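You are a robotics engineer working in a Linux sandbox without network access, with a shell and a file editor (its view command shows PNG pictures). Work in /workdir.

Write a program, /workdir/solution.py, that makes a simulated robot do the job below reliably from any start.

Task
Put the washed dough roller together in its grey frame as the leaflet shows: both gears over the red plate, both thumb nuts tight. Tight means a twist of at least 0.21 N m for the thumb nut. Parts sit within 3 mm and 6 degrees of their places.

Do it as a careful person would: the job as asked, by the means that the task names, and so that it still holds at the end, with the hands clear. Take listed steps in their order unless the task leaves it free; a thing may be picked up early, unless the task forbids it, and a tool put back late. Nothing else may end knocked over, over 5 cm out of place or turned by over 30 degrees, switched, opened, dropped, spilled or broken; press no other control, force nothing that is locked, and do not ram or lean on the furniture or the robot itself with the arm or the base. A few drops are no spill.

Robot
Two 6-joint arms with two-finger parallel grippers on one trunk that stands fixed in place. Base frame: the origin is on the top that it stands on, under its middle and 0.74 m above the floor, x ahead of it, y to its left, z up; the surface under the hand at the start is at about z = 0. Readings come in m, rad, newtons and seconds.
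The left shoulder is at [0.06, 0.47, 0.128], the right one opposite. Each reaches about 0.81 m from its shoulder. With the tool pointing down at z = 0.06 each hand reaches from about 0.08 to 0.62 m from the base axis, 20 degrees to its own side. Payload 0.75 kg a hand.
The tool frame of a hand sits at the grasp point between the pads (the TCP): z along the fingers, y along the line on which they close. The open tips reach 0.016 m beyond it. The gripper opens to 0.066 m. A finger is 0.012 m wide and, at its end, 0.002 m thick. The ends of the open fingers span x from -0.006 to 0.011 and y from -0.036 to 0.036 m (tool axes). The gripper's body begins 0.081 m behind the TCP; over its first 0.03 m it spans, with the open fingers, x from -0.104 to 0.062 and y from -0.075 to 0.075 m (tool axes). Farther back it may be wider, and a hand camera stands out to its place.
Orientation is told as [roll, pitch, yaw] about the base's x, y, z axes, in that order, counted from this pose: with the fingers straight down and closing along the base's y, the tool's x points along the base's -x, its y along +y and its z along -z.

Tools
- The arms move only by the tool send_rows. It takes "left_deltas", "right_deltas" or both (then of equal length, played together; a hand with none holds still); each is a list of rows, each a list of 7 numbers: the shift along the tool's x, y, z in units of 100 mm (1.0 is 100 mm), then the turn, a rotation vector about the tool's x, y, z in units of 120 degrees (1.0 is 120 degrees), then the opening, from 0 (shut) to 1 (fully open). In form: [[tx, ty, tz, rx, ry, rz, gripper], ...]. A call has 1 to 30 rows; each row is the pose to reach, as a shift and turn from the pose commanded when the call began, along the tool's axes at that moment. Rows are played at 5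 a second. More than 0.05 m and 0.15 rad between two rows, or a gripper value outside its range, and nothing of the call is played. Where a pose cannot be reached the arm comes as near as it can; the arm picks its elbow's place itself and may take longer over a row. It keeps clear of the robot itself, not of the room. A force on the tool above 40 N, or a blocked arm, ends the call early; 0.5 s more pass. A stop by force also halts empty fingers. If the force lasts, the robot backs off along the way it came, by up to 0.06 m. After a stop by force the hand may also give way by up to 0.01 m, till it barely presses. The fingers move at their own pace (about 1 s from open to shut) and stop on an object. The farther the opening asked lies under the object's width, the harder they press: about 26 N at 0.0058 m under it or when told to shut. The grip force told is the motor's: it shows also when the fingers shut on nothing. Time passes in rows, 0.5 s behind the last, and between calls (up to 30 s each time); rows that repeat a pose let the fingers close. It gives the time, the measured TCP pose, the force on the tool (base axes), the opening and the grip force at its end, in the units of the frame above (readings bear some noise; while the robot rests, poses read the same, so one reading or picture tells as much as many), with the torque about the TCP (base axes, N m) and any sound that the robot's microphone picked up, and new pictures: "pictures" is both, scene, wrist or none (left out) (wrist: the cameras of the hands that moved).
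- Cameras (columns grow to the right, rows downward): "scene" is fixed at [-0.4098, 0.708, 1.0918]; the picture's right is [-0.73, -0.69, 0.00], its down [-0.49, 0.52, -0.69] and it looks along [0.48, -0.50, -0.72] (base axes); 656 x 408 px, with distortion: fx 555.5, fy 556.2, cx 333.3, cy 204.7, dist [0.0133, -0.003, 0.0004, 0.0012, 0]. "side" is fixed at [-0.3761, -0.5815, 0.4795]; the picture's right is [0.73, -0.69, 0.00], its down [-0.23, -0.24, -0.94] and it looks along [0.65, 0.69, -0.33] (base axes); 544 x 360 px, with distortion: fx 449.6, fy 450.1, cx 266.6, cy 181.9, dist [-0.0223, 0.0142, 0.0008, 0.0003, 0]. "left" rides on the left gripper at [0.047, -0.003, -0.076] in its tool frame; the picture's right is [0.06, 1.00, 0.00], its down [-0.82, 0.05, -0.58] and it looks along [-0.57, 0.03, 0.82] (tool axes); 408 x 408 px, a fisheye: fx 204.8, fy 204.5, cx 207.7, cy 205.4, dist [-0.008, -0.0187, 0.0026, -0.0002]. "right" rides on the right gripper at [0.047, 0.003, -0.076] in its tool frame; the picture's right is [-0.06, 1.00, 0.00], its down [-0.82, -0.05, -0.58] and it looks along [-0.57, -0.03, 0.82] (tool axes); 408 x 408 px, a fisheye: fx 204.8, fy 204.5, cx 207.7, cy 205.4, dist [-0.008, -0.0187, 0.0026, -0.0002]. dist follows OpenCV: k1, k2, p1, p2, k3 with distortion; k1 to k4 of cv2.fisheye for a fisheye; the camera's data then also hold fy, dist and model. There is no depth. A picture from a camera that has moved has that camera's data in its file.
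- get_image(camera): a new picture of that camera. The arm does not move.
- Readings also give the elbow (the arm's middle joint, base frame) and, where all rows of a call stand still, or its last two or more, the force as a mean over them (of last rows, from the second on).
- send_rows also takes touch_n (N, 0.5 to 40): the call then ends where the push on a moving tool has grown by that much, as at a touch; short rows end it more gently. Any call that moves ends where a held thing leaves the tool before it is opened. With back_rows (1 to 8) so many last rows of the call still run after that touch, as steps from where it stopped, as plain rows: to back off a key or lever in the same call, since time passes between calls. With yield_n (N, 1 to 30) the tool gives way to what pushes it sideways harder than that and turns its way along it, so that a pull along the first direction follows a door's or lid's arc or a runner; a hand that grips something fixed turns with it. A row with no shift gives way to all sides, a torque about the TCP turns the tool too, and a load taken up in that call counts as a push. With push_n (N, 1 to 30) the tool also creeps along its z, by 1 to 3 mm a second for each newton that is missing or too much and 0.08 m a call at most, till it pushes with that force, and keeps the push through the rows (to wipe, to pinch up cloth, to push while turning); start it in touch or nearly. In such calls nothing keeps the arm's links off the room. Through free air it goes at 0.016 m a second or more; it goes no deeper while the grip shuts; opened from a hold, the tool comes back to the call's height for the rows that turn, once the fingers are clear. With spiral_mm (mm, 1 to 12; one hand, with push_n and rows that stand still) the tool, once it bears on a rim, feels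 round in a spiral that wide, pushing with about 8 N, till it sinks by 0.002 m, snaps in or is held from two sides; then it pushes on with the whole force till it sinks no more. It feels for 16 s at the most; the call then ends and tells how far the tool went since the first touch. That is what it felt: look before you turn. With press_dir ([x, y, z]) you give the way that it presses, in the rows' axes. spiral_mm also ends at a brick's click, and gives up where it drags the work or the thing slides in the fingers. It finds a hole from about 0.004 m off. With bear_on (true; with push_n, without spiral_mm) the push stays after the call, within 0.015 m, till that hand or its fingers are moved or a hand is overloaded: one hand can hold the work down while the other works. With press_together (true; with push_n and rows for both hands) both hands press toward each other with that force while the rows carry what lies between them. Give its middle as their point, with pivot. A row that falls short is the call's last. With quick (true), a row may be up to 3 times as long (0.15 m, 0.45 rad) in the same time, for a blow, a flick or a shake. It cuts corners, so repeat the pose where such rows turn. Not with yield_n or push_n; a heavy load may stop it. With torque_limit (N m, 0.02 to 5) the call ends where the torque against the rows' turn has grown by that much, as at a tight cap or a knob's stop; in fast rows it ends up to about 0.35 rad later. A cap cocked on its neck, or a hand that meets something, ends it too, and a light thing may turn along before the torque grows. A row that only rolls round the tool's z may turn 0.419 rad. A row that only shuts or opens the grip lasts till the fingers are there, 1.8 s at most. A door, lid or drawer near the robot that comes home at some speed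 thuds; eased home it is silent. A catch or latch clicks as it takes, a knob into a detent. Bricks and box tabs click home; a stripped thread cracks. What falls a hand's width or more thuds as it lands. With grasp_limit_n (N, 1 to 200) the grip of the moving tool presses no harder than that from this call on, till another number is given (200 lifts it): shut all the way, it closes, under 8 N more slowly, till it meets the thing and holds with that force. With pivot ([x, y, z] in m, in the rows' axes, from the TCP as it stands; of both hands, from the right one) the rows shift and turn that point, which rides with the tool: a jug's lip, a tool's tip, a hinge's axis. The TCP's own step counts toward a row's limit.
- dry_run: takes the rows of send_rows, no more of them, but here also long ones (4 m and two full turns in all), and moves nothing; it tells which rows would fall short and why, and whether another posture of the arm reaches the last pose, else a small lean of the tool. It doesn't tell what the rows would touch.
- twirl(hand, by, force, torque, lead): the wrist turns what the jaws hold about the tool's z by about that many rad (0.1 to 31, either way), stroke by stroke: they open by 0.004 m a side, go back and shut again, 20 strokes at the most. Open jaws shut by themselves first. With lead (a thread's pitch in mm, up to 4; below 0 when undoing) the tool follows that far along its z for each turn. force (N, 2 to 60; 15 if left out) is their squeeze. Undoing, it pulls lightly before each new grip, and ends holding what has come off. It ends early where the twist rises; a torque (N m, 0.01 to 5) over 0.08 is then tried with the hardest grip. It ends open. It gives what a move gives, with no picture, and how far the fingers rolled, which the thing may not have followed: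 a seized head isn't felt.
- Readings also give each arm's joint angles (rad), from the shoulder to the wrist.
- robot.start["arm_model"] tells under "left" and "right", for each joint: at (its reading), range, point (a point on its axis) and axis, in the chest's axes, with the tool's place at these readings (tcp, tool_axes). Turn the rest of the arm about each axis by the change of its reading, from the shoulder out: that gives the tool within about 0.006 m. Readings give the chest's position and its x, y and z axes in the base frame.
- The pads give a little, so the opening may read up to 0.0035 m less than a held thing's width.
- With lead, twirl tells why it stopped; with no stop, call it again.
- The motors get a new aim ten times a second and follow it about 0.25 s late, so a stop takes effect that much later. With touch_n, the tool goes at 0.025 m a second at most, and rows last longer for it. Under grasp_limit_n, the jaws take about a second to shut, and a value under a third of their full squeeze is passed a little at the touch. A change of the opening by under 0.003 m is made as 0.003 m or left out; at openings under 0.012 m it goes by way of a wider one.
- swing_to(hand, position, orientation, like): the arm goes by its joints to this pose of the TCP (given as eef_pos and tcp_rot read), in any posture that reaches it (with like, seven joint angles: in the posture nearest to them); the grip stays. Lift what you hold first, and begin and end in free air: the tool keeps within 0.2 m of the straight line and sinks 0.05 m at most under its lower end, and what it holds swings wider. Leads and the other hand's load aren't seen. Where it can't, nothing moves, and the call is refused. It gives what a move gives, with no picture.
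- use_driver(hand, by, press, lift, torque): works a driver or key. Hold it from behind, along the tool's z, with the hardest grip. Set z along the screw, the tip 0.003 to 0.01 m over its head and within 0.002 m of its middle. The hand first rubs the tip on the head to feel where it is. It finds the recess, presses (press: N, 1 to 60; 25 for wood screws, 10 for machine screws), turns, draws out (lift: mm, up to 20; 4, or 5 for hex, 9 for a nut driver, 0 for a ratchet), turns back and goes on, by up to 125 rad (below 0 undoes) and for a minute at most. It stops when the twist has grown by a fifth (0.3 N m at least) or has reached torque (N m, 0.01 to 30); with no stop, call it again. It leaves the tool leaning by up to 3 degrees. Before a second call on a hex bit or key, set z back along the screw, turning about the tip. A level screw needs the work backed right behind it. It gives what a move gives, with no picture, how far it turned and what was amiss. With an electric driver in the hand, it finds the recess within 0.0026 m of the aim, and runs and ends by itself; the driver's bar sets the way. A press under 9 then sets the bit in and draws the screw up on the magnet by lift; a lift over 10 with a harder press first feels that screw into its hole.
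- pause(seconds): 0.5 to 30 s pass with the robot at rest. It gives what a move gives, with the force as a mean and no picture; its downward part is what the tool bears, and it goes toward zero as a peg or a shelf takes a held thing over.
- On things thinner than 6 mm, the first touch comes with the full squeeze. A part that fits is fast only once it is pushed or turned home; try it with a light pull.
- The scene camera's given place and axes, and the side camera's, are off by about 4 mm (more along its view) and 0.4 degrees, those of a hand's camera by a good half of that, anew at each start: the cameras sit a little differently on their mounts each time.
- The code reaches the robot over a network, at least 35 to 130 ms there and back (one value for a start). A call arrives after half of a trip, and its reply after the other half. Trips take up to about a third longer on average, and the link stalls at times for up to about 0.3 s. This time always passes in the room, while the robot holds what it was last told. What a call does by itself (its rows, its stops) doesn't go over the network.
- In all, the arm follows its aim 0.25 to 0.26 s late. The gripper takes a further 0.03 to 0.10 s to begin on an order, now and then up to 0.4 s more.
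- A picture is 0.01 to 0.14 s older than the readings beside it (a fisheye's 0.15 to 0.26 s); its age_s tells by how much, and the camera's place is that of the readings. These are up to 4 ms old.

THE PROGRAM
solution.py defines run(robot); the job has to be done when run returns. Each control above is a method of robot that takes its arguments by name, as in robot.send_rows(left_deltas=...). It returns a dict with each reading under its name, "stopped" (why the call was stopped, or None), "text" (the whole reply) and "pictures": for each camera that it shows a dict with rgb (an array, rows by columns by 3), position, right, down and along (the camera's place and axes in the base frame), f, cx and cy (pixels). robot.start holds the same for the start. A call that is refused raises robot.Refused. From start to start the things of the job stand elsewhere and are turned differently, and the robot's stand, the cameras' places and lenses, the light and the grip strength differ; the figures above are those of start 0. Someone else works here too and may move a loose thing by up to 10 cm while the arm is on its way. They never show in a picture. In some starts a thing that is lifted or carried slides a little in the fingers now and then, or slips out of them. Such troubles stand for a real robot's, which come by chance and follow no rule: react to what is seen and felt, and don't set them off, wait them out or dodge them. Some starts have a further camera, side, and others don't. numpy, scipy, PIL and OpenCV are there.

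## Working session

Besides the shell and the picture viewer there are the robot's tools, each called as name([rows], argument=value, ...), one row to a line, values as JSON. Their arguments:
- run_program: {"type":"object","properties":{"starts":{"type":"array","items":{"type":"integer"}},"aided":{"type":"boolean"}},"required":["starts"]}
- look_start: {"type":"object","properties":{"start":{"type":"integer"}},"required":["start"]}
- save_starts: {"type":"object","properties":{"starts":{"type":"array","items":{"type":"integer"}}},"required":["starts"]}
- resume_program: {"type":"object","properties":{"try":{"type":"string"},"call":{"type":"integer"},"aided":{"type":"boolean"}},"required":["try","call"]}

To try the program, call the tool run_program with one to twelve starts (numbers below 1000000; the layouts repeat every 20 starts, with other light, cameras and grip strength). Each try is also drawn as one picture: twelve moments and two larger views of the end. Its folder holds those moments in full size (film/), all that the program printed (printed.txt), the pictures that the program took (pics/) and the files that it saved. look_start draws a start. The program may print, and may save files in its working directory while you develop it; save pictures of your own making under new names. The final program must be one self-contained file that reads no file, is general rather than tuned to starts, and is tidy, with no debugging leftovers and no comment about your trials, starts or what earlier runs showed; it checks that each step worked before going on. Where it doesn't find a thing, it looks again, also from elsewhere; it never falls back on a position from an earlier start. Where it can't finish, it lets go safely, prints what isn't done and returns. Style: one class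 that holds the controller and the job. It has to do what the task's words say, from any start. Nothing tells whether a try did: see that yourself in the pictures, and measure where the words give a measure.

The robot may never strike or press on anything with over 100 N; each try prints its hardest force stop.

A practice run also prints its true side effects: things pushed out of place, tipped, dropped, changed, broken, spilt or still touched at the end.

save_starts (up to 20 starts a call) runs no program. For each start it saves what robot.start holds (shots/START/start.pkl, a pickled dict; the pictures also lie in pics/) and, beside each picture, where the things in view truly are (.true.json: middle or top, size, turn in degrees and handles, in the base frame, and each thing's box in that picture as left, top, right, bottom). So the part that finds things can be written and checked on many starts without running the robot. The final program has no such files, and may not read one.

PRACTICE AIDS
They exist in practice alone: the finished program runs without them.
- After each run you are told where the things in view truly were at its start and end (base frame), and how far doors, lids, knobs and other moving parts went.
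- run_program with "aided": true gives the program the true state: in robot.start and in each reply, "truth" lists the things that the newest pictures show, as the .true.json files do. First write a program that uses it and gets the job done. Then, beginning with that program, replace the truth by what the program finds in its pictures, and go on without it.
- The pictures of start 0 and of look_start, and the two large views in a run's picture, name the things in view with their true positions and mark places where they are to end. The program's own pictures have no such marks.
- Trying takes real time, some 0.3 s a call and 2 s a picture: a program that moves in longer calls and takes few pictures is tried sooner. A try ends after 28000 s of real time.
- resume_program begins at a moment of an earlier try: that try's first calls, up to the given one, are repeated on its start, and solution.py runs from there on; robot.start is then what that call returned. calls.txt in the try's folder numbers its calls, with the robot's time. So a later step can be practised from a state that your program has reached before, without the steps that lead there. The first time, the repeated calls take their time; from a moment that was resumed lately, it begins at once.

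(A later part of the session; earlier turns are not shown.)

```bash
cd /workdir && cat src/e_job.py
```

```text
# ---------------------------------------------------------------- the job

GOOD_MATCH, SURE_MATCH = 0.5, 0.62
LOOK_HEIGHT = 45 * MM
JAW_ROOM = 14 * MM
ROLL = np.eye(6)[5]
TIGHT, TWIST, TWIST_DOUBT = 0.21, 0.29, 0.03
# Offsets in millimetres at which a part is offered to its seat, one after the other.
OFFERS = [(0, 0), (0, 0), (0.9, 0), (-0.9, 0), (0, 0.9), (0, -0.9)]
SEATED_SLACK = (0.8 * MM, 0.8 * MM, 2 * MM, 2.5 * DEG, 1.5 * DEG, 1 * DEG)
HELD_SLACK = (1.5 * MM, 0.8 * MM, 1.5 * MM, 1.2 * DEG, 1.5 * DEG, 1.2 * DEG)
# Ways to start or end a journey: how far up, how far away from the frame, and how far the arm leans back.
CLIMBS = [(0, 0, 0), (0.02, 0, 0), (0.04, 0, 0), (0.04, 0.015, 0), (0, 0, 0.15), (0.07, 0, 0), (0.07, 0.03, 0),
          (0.04, 0, 0.2), (0.11, 0, 0), (0.11, 0.04, 0), (0, 0, 0.45), (0.08, 0.03, 0.25), (0.14, 0.04, 0.3)]
# Places from which an arm looks round: x, y toward its own side, z, yaw toward the other side, pitch.
FIRST_LOOKS = [(0.29, 0.09, 0.27, 0, 0), (0.25, 0.13, 0.26, 90, 0), (0.27, 0.09, 0.26, 0, 28)]
LATER_LOOKS = [(0.17, 0.11, 0.23, -30, 0), (0.22, 0.27, 0.19, 75, 10), (0.22, 0.31, 0.22, 0, 0),
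               (0.37, 0.27, 0.19, 110, 5), (0.43, 0.32, 0.22, 0, 22), (0.38, 0.11, 0.24, 20, 8)]
OUTER_LOOKS = [(0.42, 0.5, 0.22, 20, 22), (0.33, 0.66, 0.22, -30, 10), (0.33, 0.5, 0.22, -100, 10),
               (0.1, 0.17, 0.25, 110, 0)]


def is_home(offset, share=1.0):
    """Whether a measured shift and turn from a seat lie safely within a share of what is allowed."""
    return norm(offset[:3]) < share * 2.7 * MM and norm(offset[3:]) < share * 5 * DEG


def middle_of(part):
    return apply(part.pose, part.kind.shape.centre)


def bodies(parts, without):
    return [(part.kind.body, part.pose) for part in parts if not any(part is other for other in without)]


class Assembler:
    """Controls both arms and puts the dough roller together."""

    def __init__(self, robot):
        self.robot = robot
        self.arms = [make_arm(robot.start, name) for name in ('right', 'left')]
        self.frame = self.leaflet = self.rest = None
        self.loose, self.seated, self.sightings, self.barred, self.tumbled = [], [], [], [], set()
        self.take_reading(robot.start)
        for arm in self.arms:
            arm.aim = arm.q
            self.find_mount(arm, robot.start)

    # ------------------------------------------------------------ talking to the robot

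    def take_reading(self, reply):
        for arm in self.arms:
            roll = -arm.outward * reply[arm.name + '_joint angles'][6]
            arm.q = solve_joints(arm, read_tool(reply, arm.name), roll)
            arm.tool = true_tool(arm, arm.q)
            arm.width, arm.force = reply[arm.name + '_gripper_width'], reply[arm.name + '_ft_force']
            arm.torque = -forward(arm, arm.q)[:3, 2] @ reply[arm.name + '_torque']

    def command(self, arm, name, **arguments):
        """Makes a call that moves an arm, and tells whether it ran to its end."""
        reply = getattr(self.robot, name)(**arguments)
        self.take_reading(reply)
        arm.parked = False
        if reply['stopped'] or 'out of reach' in reply['text']:
            log('STOP', name, notes(reply['text']), 'at', arm.tool[:3, 3] / MM, 'w', arm.width / MM)  #D
            arm.aim, arm.aim_known = arm.q + self.lag(arm, arm.q, np.zeros(6)), False
        if arm.part and arm.width < 0.3 * arm.grasp.width:
            raise InterruptedError('the part has slipped out of the fingers')
        return not reply['stopped']

    def lag(self, arm, q, way):
        return (arm.lag * lag_terms(arm, q, way)).sum(1)

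    def send(self, arm, aims, pace=0.14):
        """Plays joint aims as rows, with as many rows between them as the row limits call for."""
        rows, last = [], arm.aim
        for aim in aims:
            count = int(np.abs(aim - last).max() / 3) + 1
            while True:
                steps = np.linspace(last, aim, count + 1)
                poses = [forward(arm, q) for q in steps]
                moves = np.array([twist(inverse(a) @ b) for a, b in zip(poses, poses[1:])])
                excess = max(norm(moves[:, :3]).max() / 0.035, norm(moves[:, 3:]).max() / pace)
                if excess <= 1:
                    break
                count = int(count * excess) + 1
            rows += list(steps[1:])
            last = aim
        rows.append(last)
        batch = int(3.1 / pace)
        for first in range(0, len(rows), batch):
            back = inverse(forward(arm, arm.aim))
            deltas = [[*(twist(back @ forward(arm, q)) / np.repeat([0.1, 120 * DEG], 3)).tolist(), arm.grip]
                      for q in rows[first:first + batch]]
            arm.aim = rows[first:first + batch][-1]
            if not self.command(arm, 'send_rows', **{arm.name + '_deltas': deltas}):
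                return False
        return True

    def follow(self, arm, path, free=True):
        """Drives the joints along a path, leading each by the lag that it is known to show."""
        self.regain_aim(arm)
        aims, here, way = [], arm.q, np.zeros(6)
        for q in path:
            moving = np.abs(q - here) > 7e-4
            way, here = np.where(moving, np.sign(q - here), way), np.where(moving, q, here)
            aims.append(here + self.lag(arm, here, way))
        done = self.send(arm, aims)
        note('move', arm=arm.name, aim=arm.aim, q=arm.q, want=here, way=way, free=free, known=arm.aim_known, part=arm.part and arm.part.kind.name, load=lag_terms(arm, arm.q, way)[:, 1], n=len(path))  #D
        if free and arm.aim_known:
            learn_lag(arm, way)
        return done

    def line(self, arm, goal, step=10 * MM, free=True):
        """Moves the tool straight to a true pose."""
        move = twist(inverse(arm.tool) @ goal)
        count = int(max(norm(move[:3]) / step, norm(move[3:]) / 0.1)) + 1
        return self.follow(arm, [joints_for(arm, between(arm.tool, goal, (k + 1) / count), arm.q[5])
                                 for k in range(count)], free)

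    def miss(self, arm, goal, point):
        """What the point of the tool lacks of its place at the goal: shift and turn in the base frame."""
        return np.r_[apply(goal, point) - apply(arm.tool, point), twist(goal @ inverse(arm.tool))[3:]]

    def settle(self, arm, goal, point, slack, tries=8, free=True):
        """Nudges single joints until a point of the tool is within the slack of its place at the goal."""
        for count in range(tries + 1):
            miss = self.miss(arm, goal, point) / slack
            if np.abs(miss).max() < 1 or count == tries:
                break
            slopes = jacobian(arm, arm.q, apply(forward(arm, arm.q), point)) / np.c_[list(slack)]
            step = best_nudge(slopes, miss)
            if not step.any():
                step = best_nudge(slopes, 4 * miss) / 4
            if not self.follow(arm, [arm.q + step], free):
                break
        log('  settle', count, self.miss(arm, goal, point) / ([MM] * 3 + [DEG] * 3))  #D
        return np.abs(miss).max() < 1

    def set_jaws(self, arm, opening):
        """Opens or shuts the jaws with every joint eased off."""
        self.follow(arm, [arm.q])
        arm.grip = float(np.clip(opening / FULL_OPENING, 0, 1))
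        self.send(arm, [arm.aim, arm.aim])

    def regain_aim(self, arm):
        """After a stop the commanded pose is unknown; a swing on the spot sets it anew."""
        if not arm.aim_known:
            aim = arm.q + self.lag(arm, arm.q, np.zeros(6))
            tool = forward(arm, aim) @ TOOL_DOWN
            like = np.insert(aim * [-arm.outward, 1, 1, -arm.outward, 1, -arm.outward], 2, 0)
            arm.aim, arm.aim_known = aim, True
            try:
                self.command(arm, 'swing_to', hand=arm.name, position=tool[:3, 3].tolist(), like=like.tolist(),
                             orientation=Rotation.from_matrix(tool[:3, :3]).as_euler('xyz').tolist())
            except self.robot.Refused:
                log('! swing refused', traceback.format_exc()[-200:])  #D
                arm.aim, arm.aim_known = arm.q, False

    # ------------------------------------------------------------ getting about

    def fixtures(self, *without):
        """The frame with what is seated in it, and the leaflet."""
        things = [(FRAME, self.frame), (LEAFLET_STAND, self.leaflet)] + bodies(self.seated, without)
        return [thing for thing in things if thing[1] is not None]

    def scenery(self, *without):
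        return self.fixtures(*without) + bodies(self.loose, without) + [(REST, self.rest)] * (self.rest is not None)

    def bounds(self):
        return [(WALL, self.leaflet)] * (self.leaflet is not None) + [(ROBOT_FEET, np.eye(4))]

    def obstacles(self, *without):
        return self.scenery(*without) + self.bounds()

    def climbs(self, arm, q):
        """Ways up from some joints, as lists of joints, lowest first: straight, slanting outward, leaning back."""
        tool = forward(arm, q)
        outward = unit((tool - (np.eye(4) if self.frame is None else self.frame))[:3, 3] * [1, 1, 0])
        for up, out, lean in CLIMBS:
            shifts = np.linspace(np.zeros(3), Z * up + outward * out, int(up / 0.02) + 1)
            steps = [solve_joints(arm, rigid(shift) @ tool, q[5]) for shift in shifts]
            steps.append(steps[-1] + lean * np.array([0, -1, 0, 0, 0.6, 0]))
            low = JOINT_LOW + np.eye(6)[2] * (arm.crank + LEAST_BEND)
            yield list(np.clip(steps, np.minimum(low, q), np.maximum(JOINT_HIGH, q)))

    def route(self, arm, end):
        """Joints along the lowest way to the joints `end` that keeps clear of everything."""
        points = hand_points(arm.width)[::3]
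        if arm.part:
            points = np.vstack([points, apply(arm.held, arm.part.kind.skin)])
        things, floor = self.obstacles(), 0.045 if self.leaflet is not None else 0.18

        def room(q):
            tool = forward(arm, q + arm.errors[:6])
            placed = apply(tool, points)
            return min(clearance(placed, things), placed[:, 2].min() - floor), tool[:3, 3]

        def lack(path, enough=np.inf):
            """The most that a path lacks of the room wanted, which grows with the distance from its ends."""
            most = 0.0
            for a, b in zip(path, path[1:]):
                for q in np.linspace(a, b, int(np.abs(b - a) @ JOINT_SWEEP / 0.02) + 2)[1:]:
                    if most < enough:
                        gap, place = room(q)
                        most = max(most, min(0.022, *(g - 2 * MM + 0.2 * norm(place - p) for g, p in ends)) - gap)
            return most

        ends, least, best = [room(arm.q), room(end)], np.inf, None
        ups, downs = ([(lack(path), path) for path in self.climbs(arm, q)] for q in (arm.q, end))
        for i, j in sorted(itertools.product(range(len(CLIMBS)), repeat=2), key=sum):
            (up_lack, up), (down_lack, down) = ups[i], downs[j]
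            if max(up_lack, down_lack) < least - MM:
                most = max(up_lack, down_lack, lack([up[-1], down[-1]], least - MM))
                if most < least - MM:
                    least, best = most, up[1:] + down[::-1]
        if least > 4 * MM: log('  route short by', round(least / MM, 1), 'ends', [round(g / MM, 1) for g, p in ends], 'gap', round(min(clearance(apply(forward(arm, q + arm.errors[:6]), points), things) for a, b in zip(best, best[1:]) for q in np.linspace(a, b, 25)) / MM, 1))  #D
        return best

    def travel(self, arm, goal):
        """Goes through free air to a true tool pose, once the other arm is out of the way."""
        for other in self.arms:
            if other is not arm:
                self.park(other)
        self.go(arm, joints_for(arm, goal))

    def go(self, arm, end):
        for _ in range(3):
            if self.follow(arm, self.route(arm, end)):
                return
            self.line(arm, raised(arm.tool, 0.03), free=False)
        raise RuntimeError('the %s hand is blocked on its way' % arm.name)

    def park(self, arm):
        if not arm.parked:
            self.go(arm, joints_for(arm, hand_pose([0.3, 0.5 * arm.outward, 0.26])))
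            arm.parked = True

    # ------------------------------------------------------------ calibration

    def find_mount(self, arm, start):
        """Finds where the hand camera really sits from the fingers in its picture."""
        view = make_view(start['pictures'][arm.name])
        view.pose = arm.told_mount = inverse(read_tool(start, arm.name)) @ view.pose
        found = fit_points(view, lambda motion: finger_lines(arm.width), rigid(view.pose[:3, 3]),
                           [2 * MM] * 3 + [0.003] * 3, (8, 8, 6, 5, 4, 3, 2, 1.5, 1, 1, 0.8, 0.7, 0.7))
        arm.mount = inverse(found.motion) @ view.pose if found.quality > 0.5 else view.pose
        arm.lens = {key: vars(view)[key] for key in ('fisheye', 'focal', 'centre', 'dist', 'usable')}

    def look(self, arm):
        picture = self.robot.get_image(camera=arm.name)['pictures'][arm.name]
        view = make_view(picture)
        arm.q = view.q = solve_joints(arm, view.pose @ inverse(arm.told_mount), arm.q[5])
        return self.place_view(arm, view)

    def place_view(self, arm, view):
        """Gives a picture that was just taken the true places of its camera and of the fingers."""
        arm.tool, view.pose = true_tool(arm, view.q), true_camera(arm, view.q, arm.errors)
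        view.fingers = [(FINGERS[side], arm.tool @ rigid(Y * side * arm.width / 2)) for side in FINGERS]
        view.fingers.append((RAIL, arm.tool))
        return view

    def search_frame(self, view):
        """The frame's fit in a picture from an arm that is not calibrated yet."""
        fits = []
        for _, pixel in blobs(colour_masks(view)['red'])[:3]:
            plate = rigid(at_height(view, pixel, RED_PLATE[2]))
            poses = [plate @ turn(Z, yaw * DEG) @ rigid(-RED_PLATE) for yaw in range(0, 360, 6)]
            for _, pose, middle in rank(view, FRAME, poses, reach=18, blur=2.5)[:3]:
                fits.append(self.fit_frame(view, slid(view, FRAME, pose, middle), rough=True))
        return max(fits, key=lambda found: found.quality * found.shown ** 0.5, default=None)

    def fit_frame(self, view, pose, hiders=(), rough=False):
        slack, spreads = [4 * MM] * 3 + [0.012] * 3, (5, 4, 3, 2, 1.5, 1.2, 1, 0.8, 0.7)
        if rough:
            slack, spreads = [0.02] * 3 + [0.06] * 3, (9, 8, 7, 6, 5, 4) + spreads
        return fit(view, FRAME, pose, slack, hiders, rigid(view.pose[:3, 3]), spreads)

    def sight_frame(self, arm, view):
        """Adds a view of the frame to the calibration of an arm."""
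        known = sum(sighting.arm is arm for sighting in self.sightings)
        found = self.fit_frame(view, self.frame, rough=known < 3) if known else self.search_frame(view)
        log('  sight', arm.name, found and (round(found.quality, 2), round(found.shown, 2), twist(inverse(found.centre) @ found.motion @ found.centre) * 1e3))  #D
        if found: snap('sight', view, [(FRAME, found.pose)])  #D
        if found is None or found.quality < 0.5 or found.shown < 0.4:
            return
        doubt = np.linalg.inv(found.information + np.eye(6)) + np.diag([0.6 * MM] * 3 + [0.002] * 3) ** 2
        self.sightings.append(Bunch(arm=arm, q=view.q, weight=np.linalg.cholesky(np.linalg.inv(doubt)).T,
                                    before=inverse(found.centre) @ view.pose,
                                    after=inverse(found.pose) @ found.centre))
        if self.frame is None:
            self.frame = found.pose
        self.calibrate()
        self.place_view(arm, view)

    def calibrate(self):
        """Finds the errors of both arms, and the frame's place, that agree best with all sightings."""
        def unpack(values):
            errors = {arm.name: values[15 * k:15 * k + 15] * ERROR_SPREAD for k, arm in enumerate(self.arms)}
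            return errors, rigid([*values[30:32] * 0.01, 0], Z * values[32] * 0.03)

        def misses(values):
            errors, frame = unpack(values)
            return np.concatenate([values[:30]] + [
                s.weight @ twist(s.before @ inverse(true_camera(s.arm, s.q, errors[s.arm.name])) @ frame @ s.after)
                for s in self.sightings])

        values = np.r_[np.concatenate([arm.errors / ERROR_SPREAD for arm in self.arms]),
                       self.frame[:2, 3] / 0.01, np.arctan2(self.frame[1, 0], self.frame[0, 0]) / 0.03]
        for tolerance in (1e3, 10, 3, 3):
            now = misses(values)
            slopes = np.transpose([misses(values + step) - now for step in np.eye(33) * 1e-4]) / 1e-4
            weights = (1 + (now / tolerance) ** 2) ** -0.25
            values -= np.linalg.lstsq(slopes * weights[:, None], now * weights, rcond=None)[0]
        errors, self.frame = unpack(values)
        for arm in self.arms:
            arm.errors = errors[arm.name]
        self.cal_residual = misses(values)[30:].reshape(-1, 6)  #D

    def find_leaflet(self, views):
        """Finds the leaflet, which stands somewhere beyond the frame and faces the robot."""
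        poses = [rigid(self.frame[:3, 3] + [x, y, 0], -Z * np.pi / 2)
                 for x in np.arange(0.12, 0.32, 0.008) for y in np.arange(-0.16, 0.17, 0.008)]
        scores = {id(pose): 0.0 for pose in poses}
        for view in views:
            for score, pose, _ in rank(view, LEAFLET, poses, [(FRAME, self.frame)], blur=2.5, alike=True):
                scores[id(pose)] += score
        pose = max(poses, key=lambda pose: scores[id(pose)])
        fits = [fit(view, LEAFLET, pose, (0.01, 0.01, MM, 0.002, 0.002, 0.04), [(FRAME, self.frame)],
                    spreads=(6, 5, 4, 3, 2, 1.5, 1, 1)) for view in views]
        best = max(fits, key=lambda found: found.quality * found.shown)
        log('leaflet', twist(best.pose) * 1e3, [(round(f.quality, 2), round(f.shown, 2)) for f in fits])  #D
        if best.quality > 0.4:
            self.leaflet = best.pose
```

```bash
cd /workdir && cat src/f_track.py src/g_plan.py
```

```text
    # ------------------------------------------------------------ keeping track of the loose parts

    def wanting(self, kind):
        return len(kind.seats) - sum(part.kind is kind for part in self.seated)

    def unlist(self, part):
        self.loose = [other for other in self.loose if other is not part]
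        self.seated = [other for other in self.seated if other is not part]

    def notice(self, view, far=0.42, sought=None):
        """Brings the list of loose parts up to date with a picture. Returns the pose of the part sought."""
        eye, seen, doubted = view.pose[:3, 3], None, []
        for part in list(self.loose):
            span, hiders = norm(part.pose[:3, 3] - eye), self.scenery(part)
            if part is sought or span < far and visible_edges(view, part.kind.shape, part.pose, hiders)[1] > 0.7:
                found = refind(view, part.kind, part.pose, hiders)
                fits = found.score > GOOD_MATCH or part is sought and found.quality > 0.65
                if not fits and (part is sought or found.area > 60 and found.filled < 0.3 and found.quality < 0.55):
                    log('  unlist', part.kind.name, part.pose[:2, 3] / MM, round(found.quality, 2), round(found.filled, 2), round(found.score, 2))  #D
                    self.unlist(part)
                elif part is sought or span < part.span + 0.03:
                    part.score = max(found.score, GOOD_MATCH)
                    if fits:
                        part.pose, part.span = grounded(view, part.kind.shape, found), span
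                    if part is sought:
                        seen = found.pose
                    elif part.score < SURE_MATCH:
                        doubted.append(part)
        for colour in ('brass', 'green', 'blue', 'black'):
            known = [(shape, pose) for shape, pose in self.scenery(*doubted) if shape is not REST]
            for area, pixel in blobs(colour_masks(view)[colour] & ~widened(silhouette(view, known), 2)):
                place = at_height(view, pixel, 0.015)
                if norm(place - eye) < far and clearance(place[None], self.bounds()) > 0:
                    self.add_part(view, colour, area, pixel, self.scenery(*doubted))
        rollers = [part.pose for part in self.loose if part.kind.handwheel is not None and part.pose[2, 3] > 0.029]
        if len(rollers) == 2 and abs(norm(rollers[0][:3, 3] - rollers[1][:3, 3]) - 0.09) < 0.01:
            middle = between(*rollers, 0.5)
            self.rest = rigid(middle[:3, 3] * [1, 1, 0], Z * np.arctan2(middle[1, 0], middle[0, 0]))
        snap('notice', view, [(part.kind.shape, part.pose) for part in self.loose], self.fixtures())  #D
        return seen

    def add_part(self, view, colour, area, pixel, hiders):
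        """Lists the part that a patch of colour turns out to be."""
        matches = [(identify(view, kind, area, pixel, hiders, [kind.laid] + kind.rests * (kind.name in self.tumbled)),
                    kind) for kind in STEPS if kind.colour == colour and self.wanting(kind)]
        matches = [(found, kind) for found, kind in matches if found and found.score > GOOD_MATCH and found.shown > 0.6]
        if matches:
            found, kind = max(matches, key=lambda pair: pair[0].score)
            self.enlist(Bunch(kind=kind, pose=grounded(view, kind.shape, found), score=found.score,
                              span=norm(found.pose[:3, 3] - view.pose[:3, 3])))

    def enlist(self, part):
        """Lists a loose part in place of poorer finds at its spot, unless it can't be there."""
        skin = apply(part.pose, part.kind.skin)
        rivals = [other for other in self.loose if norm(middle_of(other) - middle_of(part)) < 15 * MM
                  or clearance(skin, [(other.kind.body, other.pose)]) < -1.4 * MM]
        if clearance(skin, self.fixtures()) > -3.5 * MM and all(
                other.score < part.score or other.kind is part.kind and other.span > part.span + 0.03
                for other in rivals):
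            for other in rivals:
                self.unlist(other)
            self.loose.append(part)

    def look_from(self, arm, x, y, z, yaw, pitch):
        """The view from one of an arm's looking places, or None if the hand can't go there."""
        tool = hand_pose([x, y * arm.outward, z], -arm.outward * yaw * DEG, pitch * DEG)
        if strain(arm, tool) < np.inf and clearance(apply(tool, hand_points(arm.width)), self.obstacles()) > 0.025:
            self.travel(arm, tool)
            return self.look(arm)
        return None

    def vantages(self, part, handy):
        """Arms and tool poses from which a part and its height show well, best first."""
        shape, hiders, things = part.kind.shape, self.scenery(part), self.obstacles()
        middle, ranking = middle_of(part), []
        for arm, yaw, pitch in itertools.product(self.arms, range(0, 360, 45), (-15, 0, 15, 30)):
            for span in (0.14, 0.18, 0.23):
                tool = hand_pose(middle, yaw * DEG, pitch * DEG)
                tool[:3, 3] -= apply(tool @ arm.mount, Z * span) - middle
                cost = strain(arm, tool) + 20 * (arm is not handy)
                if cost < 32 and clearance(apply(tool, hand_points(FULL_OPENING)[::2]), things) > 0.014:
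                    view = Bunch(pose=tool @ arm.mount, fingers=[], **arm.lens)
                    index, share = visible_edges(view, shape, part.pose, hiders, 80)
                    points = apply(part.pose, shape.points[index])
                    pixels, normals = edge_pixels(view, points, shape.along[index] @ part.pose[:3, :3].T)
                    shifts = ((project(view, points + Z * MM) - pixels) * normals).sum(1)
                    ranking.append((share ** 2 * (shifts @ shifts) / (len(index) + 1) / (1 + cost / 20), arm, tool))
                    break
        return [entry[1:] for entry in sorted(ranking, key=lambda entry: -entry[0])]

    def stray_spots(self, kind, views):
        """Where the views show a part's colour, and nothing that is known accounts for it."""
        parts = self.loose + self.seated
        known = [(part.kind.patch, part.pose) for part in parts if part.kind.colour == kind.colour]
        known += [(LEAFLET_STAND, self.leaflet)] + [(REST, self.rest)] * (kind.colour in ('brass', 'black'))
        if kind.colour == 'black':
            known += [(HANDWHEEL, part.pose) for part in parts if part.kind.handwheel] + [(FRAME_WALLS, self.frame)]
        return coloured_spots(views, kind.colour, self.obstacles(), [thing for thing in known if thing[1] is not None])

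    def inspect(self, kind, spot):
        """Looks from several sides at a spot that shows a part's colour, and lists the part if it is there."""
        part, views = Bunch(kind=kind, pose=rigid(spot - kind.shape.centre), span=0.0), []
        for arm, tool in self.vantages(part, self.arms[0] if self.arms[1].parked else self.arms[1]):
            sight = unit(apply(tool, arm.mount[:3, 3]) - spot)
            if len(views) < 4 and all(sight @ unit(view.pose[:3, 3] - spot) < np.cos(25 * DEG) for view in views):
                self.travel(arm, tool)
                views.append(self.square_up(self.look(arm)))
        spots = [other for other in self.stray_spots(kind, views) if norm(other - spot) < 0.04] if views else []
        part.score, part.pose = locate(views, kind, spots[0], self.scenery()) if spots else (0.0, None)
        log('! inspect', kind.name, spot / MM, len(views), round(part.score, 2), part.pose is not None and (middle_of(part) / MM, part.pose[2, :3]))  #D
        for k, view in enumerate(views): snap('inspect', view, [(kind.shape, part.pose)] * (part.pose is not None), self.scenery(), k + 1 - len(views))  #D
        if part.score > GOOD_MATCH:
            self.enlist(part)

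    def square_up(self, view):
        """Corrects the place of a view by the frame, if that shows in it."""
        shift = self.frame @ inverse(self.frame_in(view, self.scenery()))
        view.pose, view.fingers = shift @ view.pose, [(shape, shift @ pose) for shape, pose in view.fingers]
        return view

    def search(self, kind):
        """Looks over the table and the frame again, until all parts of a kind that are wanted have been seen."""
        def enough(score):
            return sum(part.kind is kind and part.score > score for part in self.loose) >= self.wanting(kind)

        self.loose, views, tried = [part for part in self.loose if part.kind is not kind], [], []
        for arm in sorted(self.arms, key=lambda arm: arm.parked):
            for place in FIRST_LOOKS + LATER_LOOKS + OUTER_LOOKS:
                view = self.look_from(arm, *place)
                if view is not None:
                    views.append(self.square_up(view))
                    self.notice(view)
                if enough(SURE_MATCH):
                    return
            checkpoint(self, 'search', (kind, len(views)))  #D
            for spot in self.stray_spots(kind, views)[:4]:
                if not enough(GOOD_MATCH) and all(norm(spot - other) > 0.015 for other in tried):
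                    tried.append(spot)
                    self.inspect(kind, spot)
            if enough(GOOD_MATCH):
                return

    def survey(self):
        """Calibrates both arms on the frame and lists all that lies on the table."""
        if self.frame is not None: return  #D
        for arm in self.arms:
            views = []
            for place in FIRST_LOOKS + LATER_LOOKS:
                view = self.look_from(arm, *place) if self.leaflet is not None or place[0] < 0.3 else None
                if view is None:
                    continue
                self.sight_frame(arm, view)
                if sum(sighting.arm is arm for sighting in self.sightings) < 3:
                    views.append(view)
                    continue
                if self.leaflet is None:
                    for earlier in views:
                        earlier.pose = true_camera(arm, earlier.q, arm.errors)
                    self.find_leaflet(views + [view])
                self.notice(view)
            if sum(sighting.arm is arm for sighting in self.sightings) < 3:
                raise RuntimeError('the frame was not found')
        report_survey(self)  #D

    # ------------------------------------------------------------ planning

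    def ways_to_hold(self, kind, pose, things, rise, among=None, drops=(0.0,)):
        """For each arm and grasp that suits a part at a pose: its cost, the part's turn and its drop."""
        ways = {}
        for arm, (index, grasp) in itertools.product(self.arms, enumerate(kind.grasps)):
            key = arm.name, index
            for count, alike in enumerate(kind.alike if among is None or key in among else ()):
                tool = pose @ alike @ grasp.tool
                if tool[2, 2] > -np.cos(61 * DEG):
                    continue
                cost = (max(strain(arm, tool), strain(arm, raised(tool, rise))) + kind.lean_cost * count
                        + 5 * (1 + tool[2, 2]))
                for drop, room in itertools.product(drops, (JAW_ROOM, JAW_ROOM / 2)):
                    least = ways[key].cost if key in ways else np.inf
                    total = cost + drop / (4 * MM) + 3 * (room < JAW_ROOM)
                    if total < least:
                        total += crowding(raised(tool, drop), min(grasp.width + room, FULL_OPENING), things)
                    if total < least:
                        ways[key] = Bunch(arm=arm, grasp=grasp, cost=total, alike=alike, drop=drop, room=room)
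        return ways

    def best_pair(self, picks, places):
        """The cheapest grasp that serves at both ends of a move."""
        plans = [Bunch(pick=picks[key], place=places[key], spot=None,
                       cost=picks[key].cost + places[key].cost + picks[key].grasp.cost)
                 for key in picks if key in places]
        return min(plans, key=lambda plan: plan.cost, default=None)

    def free_spots(self, part, rests):
        """For places on the table, handiest first, the poses in which a part has room there."""
        things, used = self.obstacles(part) + self.barred, []
        poses = [pose for rest in rests for pose in headings(part.kind, rest, 30)]
        spots = [np.array([x, y, 0]) for x in np.arange(0.1, 0.5, 0.02) for y in np.arange(-0.36, 0.37, 0.02)]
        room = [clearance(spot + cylinder(20, 5, 30) * MM, things, 0.07) for spot in spots]
        remote = [max(norm(spot[:2] - arm.shoulder[:2]) for arm in self.arms) for spot in spots]
        for k in np.argsort(np.subtract(remote, np.multiply(room, 3))):
            if room[k] > 0.012 and all(norm(spots[k] - spot) > 0.05 for spot in used):
                placed = [rigid(spots[k] - apply(pose, part.kind.shape.centre) * [1, 1, 0]) @ pose for pose in poses]
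                placed = [pose for pose in placed if clearance(apply(pose, part.kind.skin[::2]), things) > 0.014]
                if placed:
                    used.append(spots[k])
                    yield placed

    def relay(self, part, picks, places):
        """A move to a spot from which the part can go straight to its seat, or where it lies more upright."""
        def slant(pose):
            return min(np.arccos(np.clip((pose @ alike)[2, 2], -1, 1)) for alike in kind.alike)

        kind, things, best = part.kind, self.obstacles(part), None
        rests = [rest for rest in kind.rests if rest is kind.rests[0] or slant(rest) < slant(part.pose) - 0.5]
        for count, poses in enumerate(itertools.islice(self.free_spots(part, rests), 14)):
            if best and count >= (3 if best.cost < 18 or slant(part.pose) > 0.5 else 7):
                break
            for pose in poses:
                there = self.ways_to_hold(kind, pose, things, LOOK_HEIGHT, picks.keys() | places.keys())
                plan, onward = self.best_pair(picks, there), self.best_pair(there, places)
                if plan and (onward or slant(pose) < slant(part.pose) - 0.5):
                    plan.spot, plan.cost = pose, plan.cost + min(onward.cost if onward else 99, 30 + 20 * slant(pose))
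                    if best is None or plan.cost < best.cost:
                        best = plan
        return best

    def bring_near(self, part, picks):
        """A move to a spot where more grasps suit a part than where it lies."""
        kind, things, plans = part.kind, self.obstacles(part), []
        for poses in itertools.islice(self.free_spots(part, kind.rests), 8):
            for pose in poses if len(plans) < 12 else ():
                plan = self.best_pair(picks, self.ways_to_hold(kind, pose, things, LOOK_HEIGHT, picks))
                if plan:
                    plan.spot, plan.gain = pose, len(self.ways_to_hold(kind, pose, things, LOOK_HEIGHT)) - len(picks)
                    plans += [plan] * (plan.gain > 0)
        return max(plans, key=lambda plan: plan.gain - plan.cost, default=None)

    def make_room(self, part):
        """A move that takes away a neighbour which keeps the hands from a part."""
        for other in sorted(self.loose, key=lambda other: norm(other.pose[:3, 3] - part.pose[:3, 3]))[1:5]:
            if self.ways_to_hold(part.kind, part.pose, self.obstacles(part, other), self.headroom(part)):
                picks = self.ways_to_hold(other.kind, other.pose, self.obstacles(other), self.headroom(other))
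                plan = self.relay(other, picks, picks)
                if plan:
                    plan.part = other
                    log('PLAN room', other.kind.name, other.pose[:3, 3] / MM, 'via', plan.spot[:2, 3] / MM)  #D
                    return plan
        return None

    def headroom(self, part):
        """How far a part has to rise to be clear of what is around it."""
        skin = apply(part.pose, part.kind.skin)
        beside_frame = clearance(skin * [1, 1, 0] + Z * 0.004, [(FRAME, self.frame)]) < 0
        return max(LOOK_HEIGHT, 0.15 - skin[:, 2].min()) if beside_frame else LOOK_HEIGHT

    def plan(self, kind):
        """The next move for a kind of part: straight to a seat if that is easy, else to a better spot."""
        seats = [seat for seat in kind.seats if not any(part.seat is seat for part in self.seated)]
        parts = sorted((part for part in self.loose if part.kind is kind), key=lambda part: -part.score)[:len(seats)]
        picks = [self.ways_to_hold(kind, part.pose, self.obstacles(part), self.headroom(part)) for part in parts]
        seating = {(arm.name, index) for arm in self.arms for index, grasp in enumerate(kind.grasps) if grasp.seats}
        fixed = self.fixtures() + self.bounds()
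        places = [self.ways_to_hold(kind, self.frame @ seat, fixed, kind.hover, seating, kind.drops) for seat in seats]
        direct = {(p, s): self.best_pair(picks[p], places[s]) for p in range(len(parts)) for s in range(len(seats))}
        costs = {key: min(plan.cost, 60) if plan else 60 for key, plan in direct.items()}
        for p, s in sorted(costs, key=lambda key: (costs[key] + costs.get((1 - key[0], 1 - key[1]), 0), costs[key])):
            plan = direct[p, s]
            if costs[p, s] > 24 and picks[p]:
                other = self.relay(parts[p], picks[p], places[s])
                if not plan or other and other.cost + 10 < plan.cost:
                    plan = other or self.bring_near(parts[p], picks[p])
            if plan:
                plan.part, plan.seat = parts[p], seats[s]
                log('PLAN', kind.name, plan.pick.arm.name, 'from', parts[p].pose[:3, 3] / MM, 'to', seats[s][:2, 3] / MM, 'via', None if plan.spot is None else (plan.spot[:2, 3] / MM, plan.spot[2, :3]), 'cost %.1f=%.1f+%.1f+%.1f' % (plan.cost, plan.pick.cost, plan.place.cost, plan.pick.grasp.cost), 'tilt', round(np.degrees(np.arccos(min(1, -(parts[p].pose @ plan.pick.alike @ plan.pick.grasp.tool)[2, 2])))), 'drop', plan.place.drop / MM)  #D
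                return plan
        log('NO PLAN', kind.name, len(parts), [len(p) for p in picks], [len(p) for p in places])  #D
        return next(filter(None, (self.make_room(part) for part, ways in zip(parts, picks) if not ways)), None)
```

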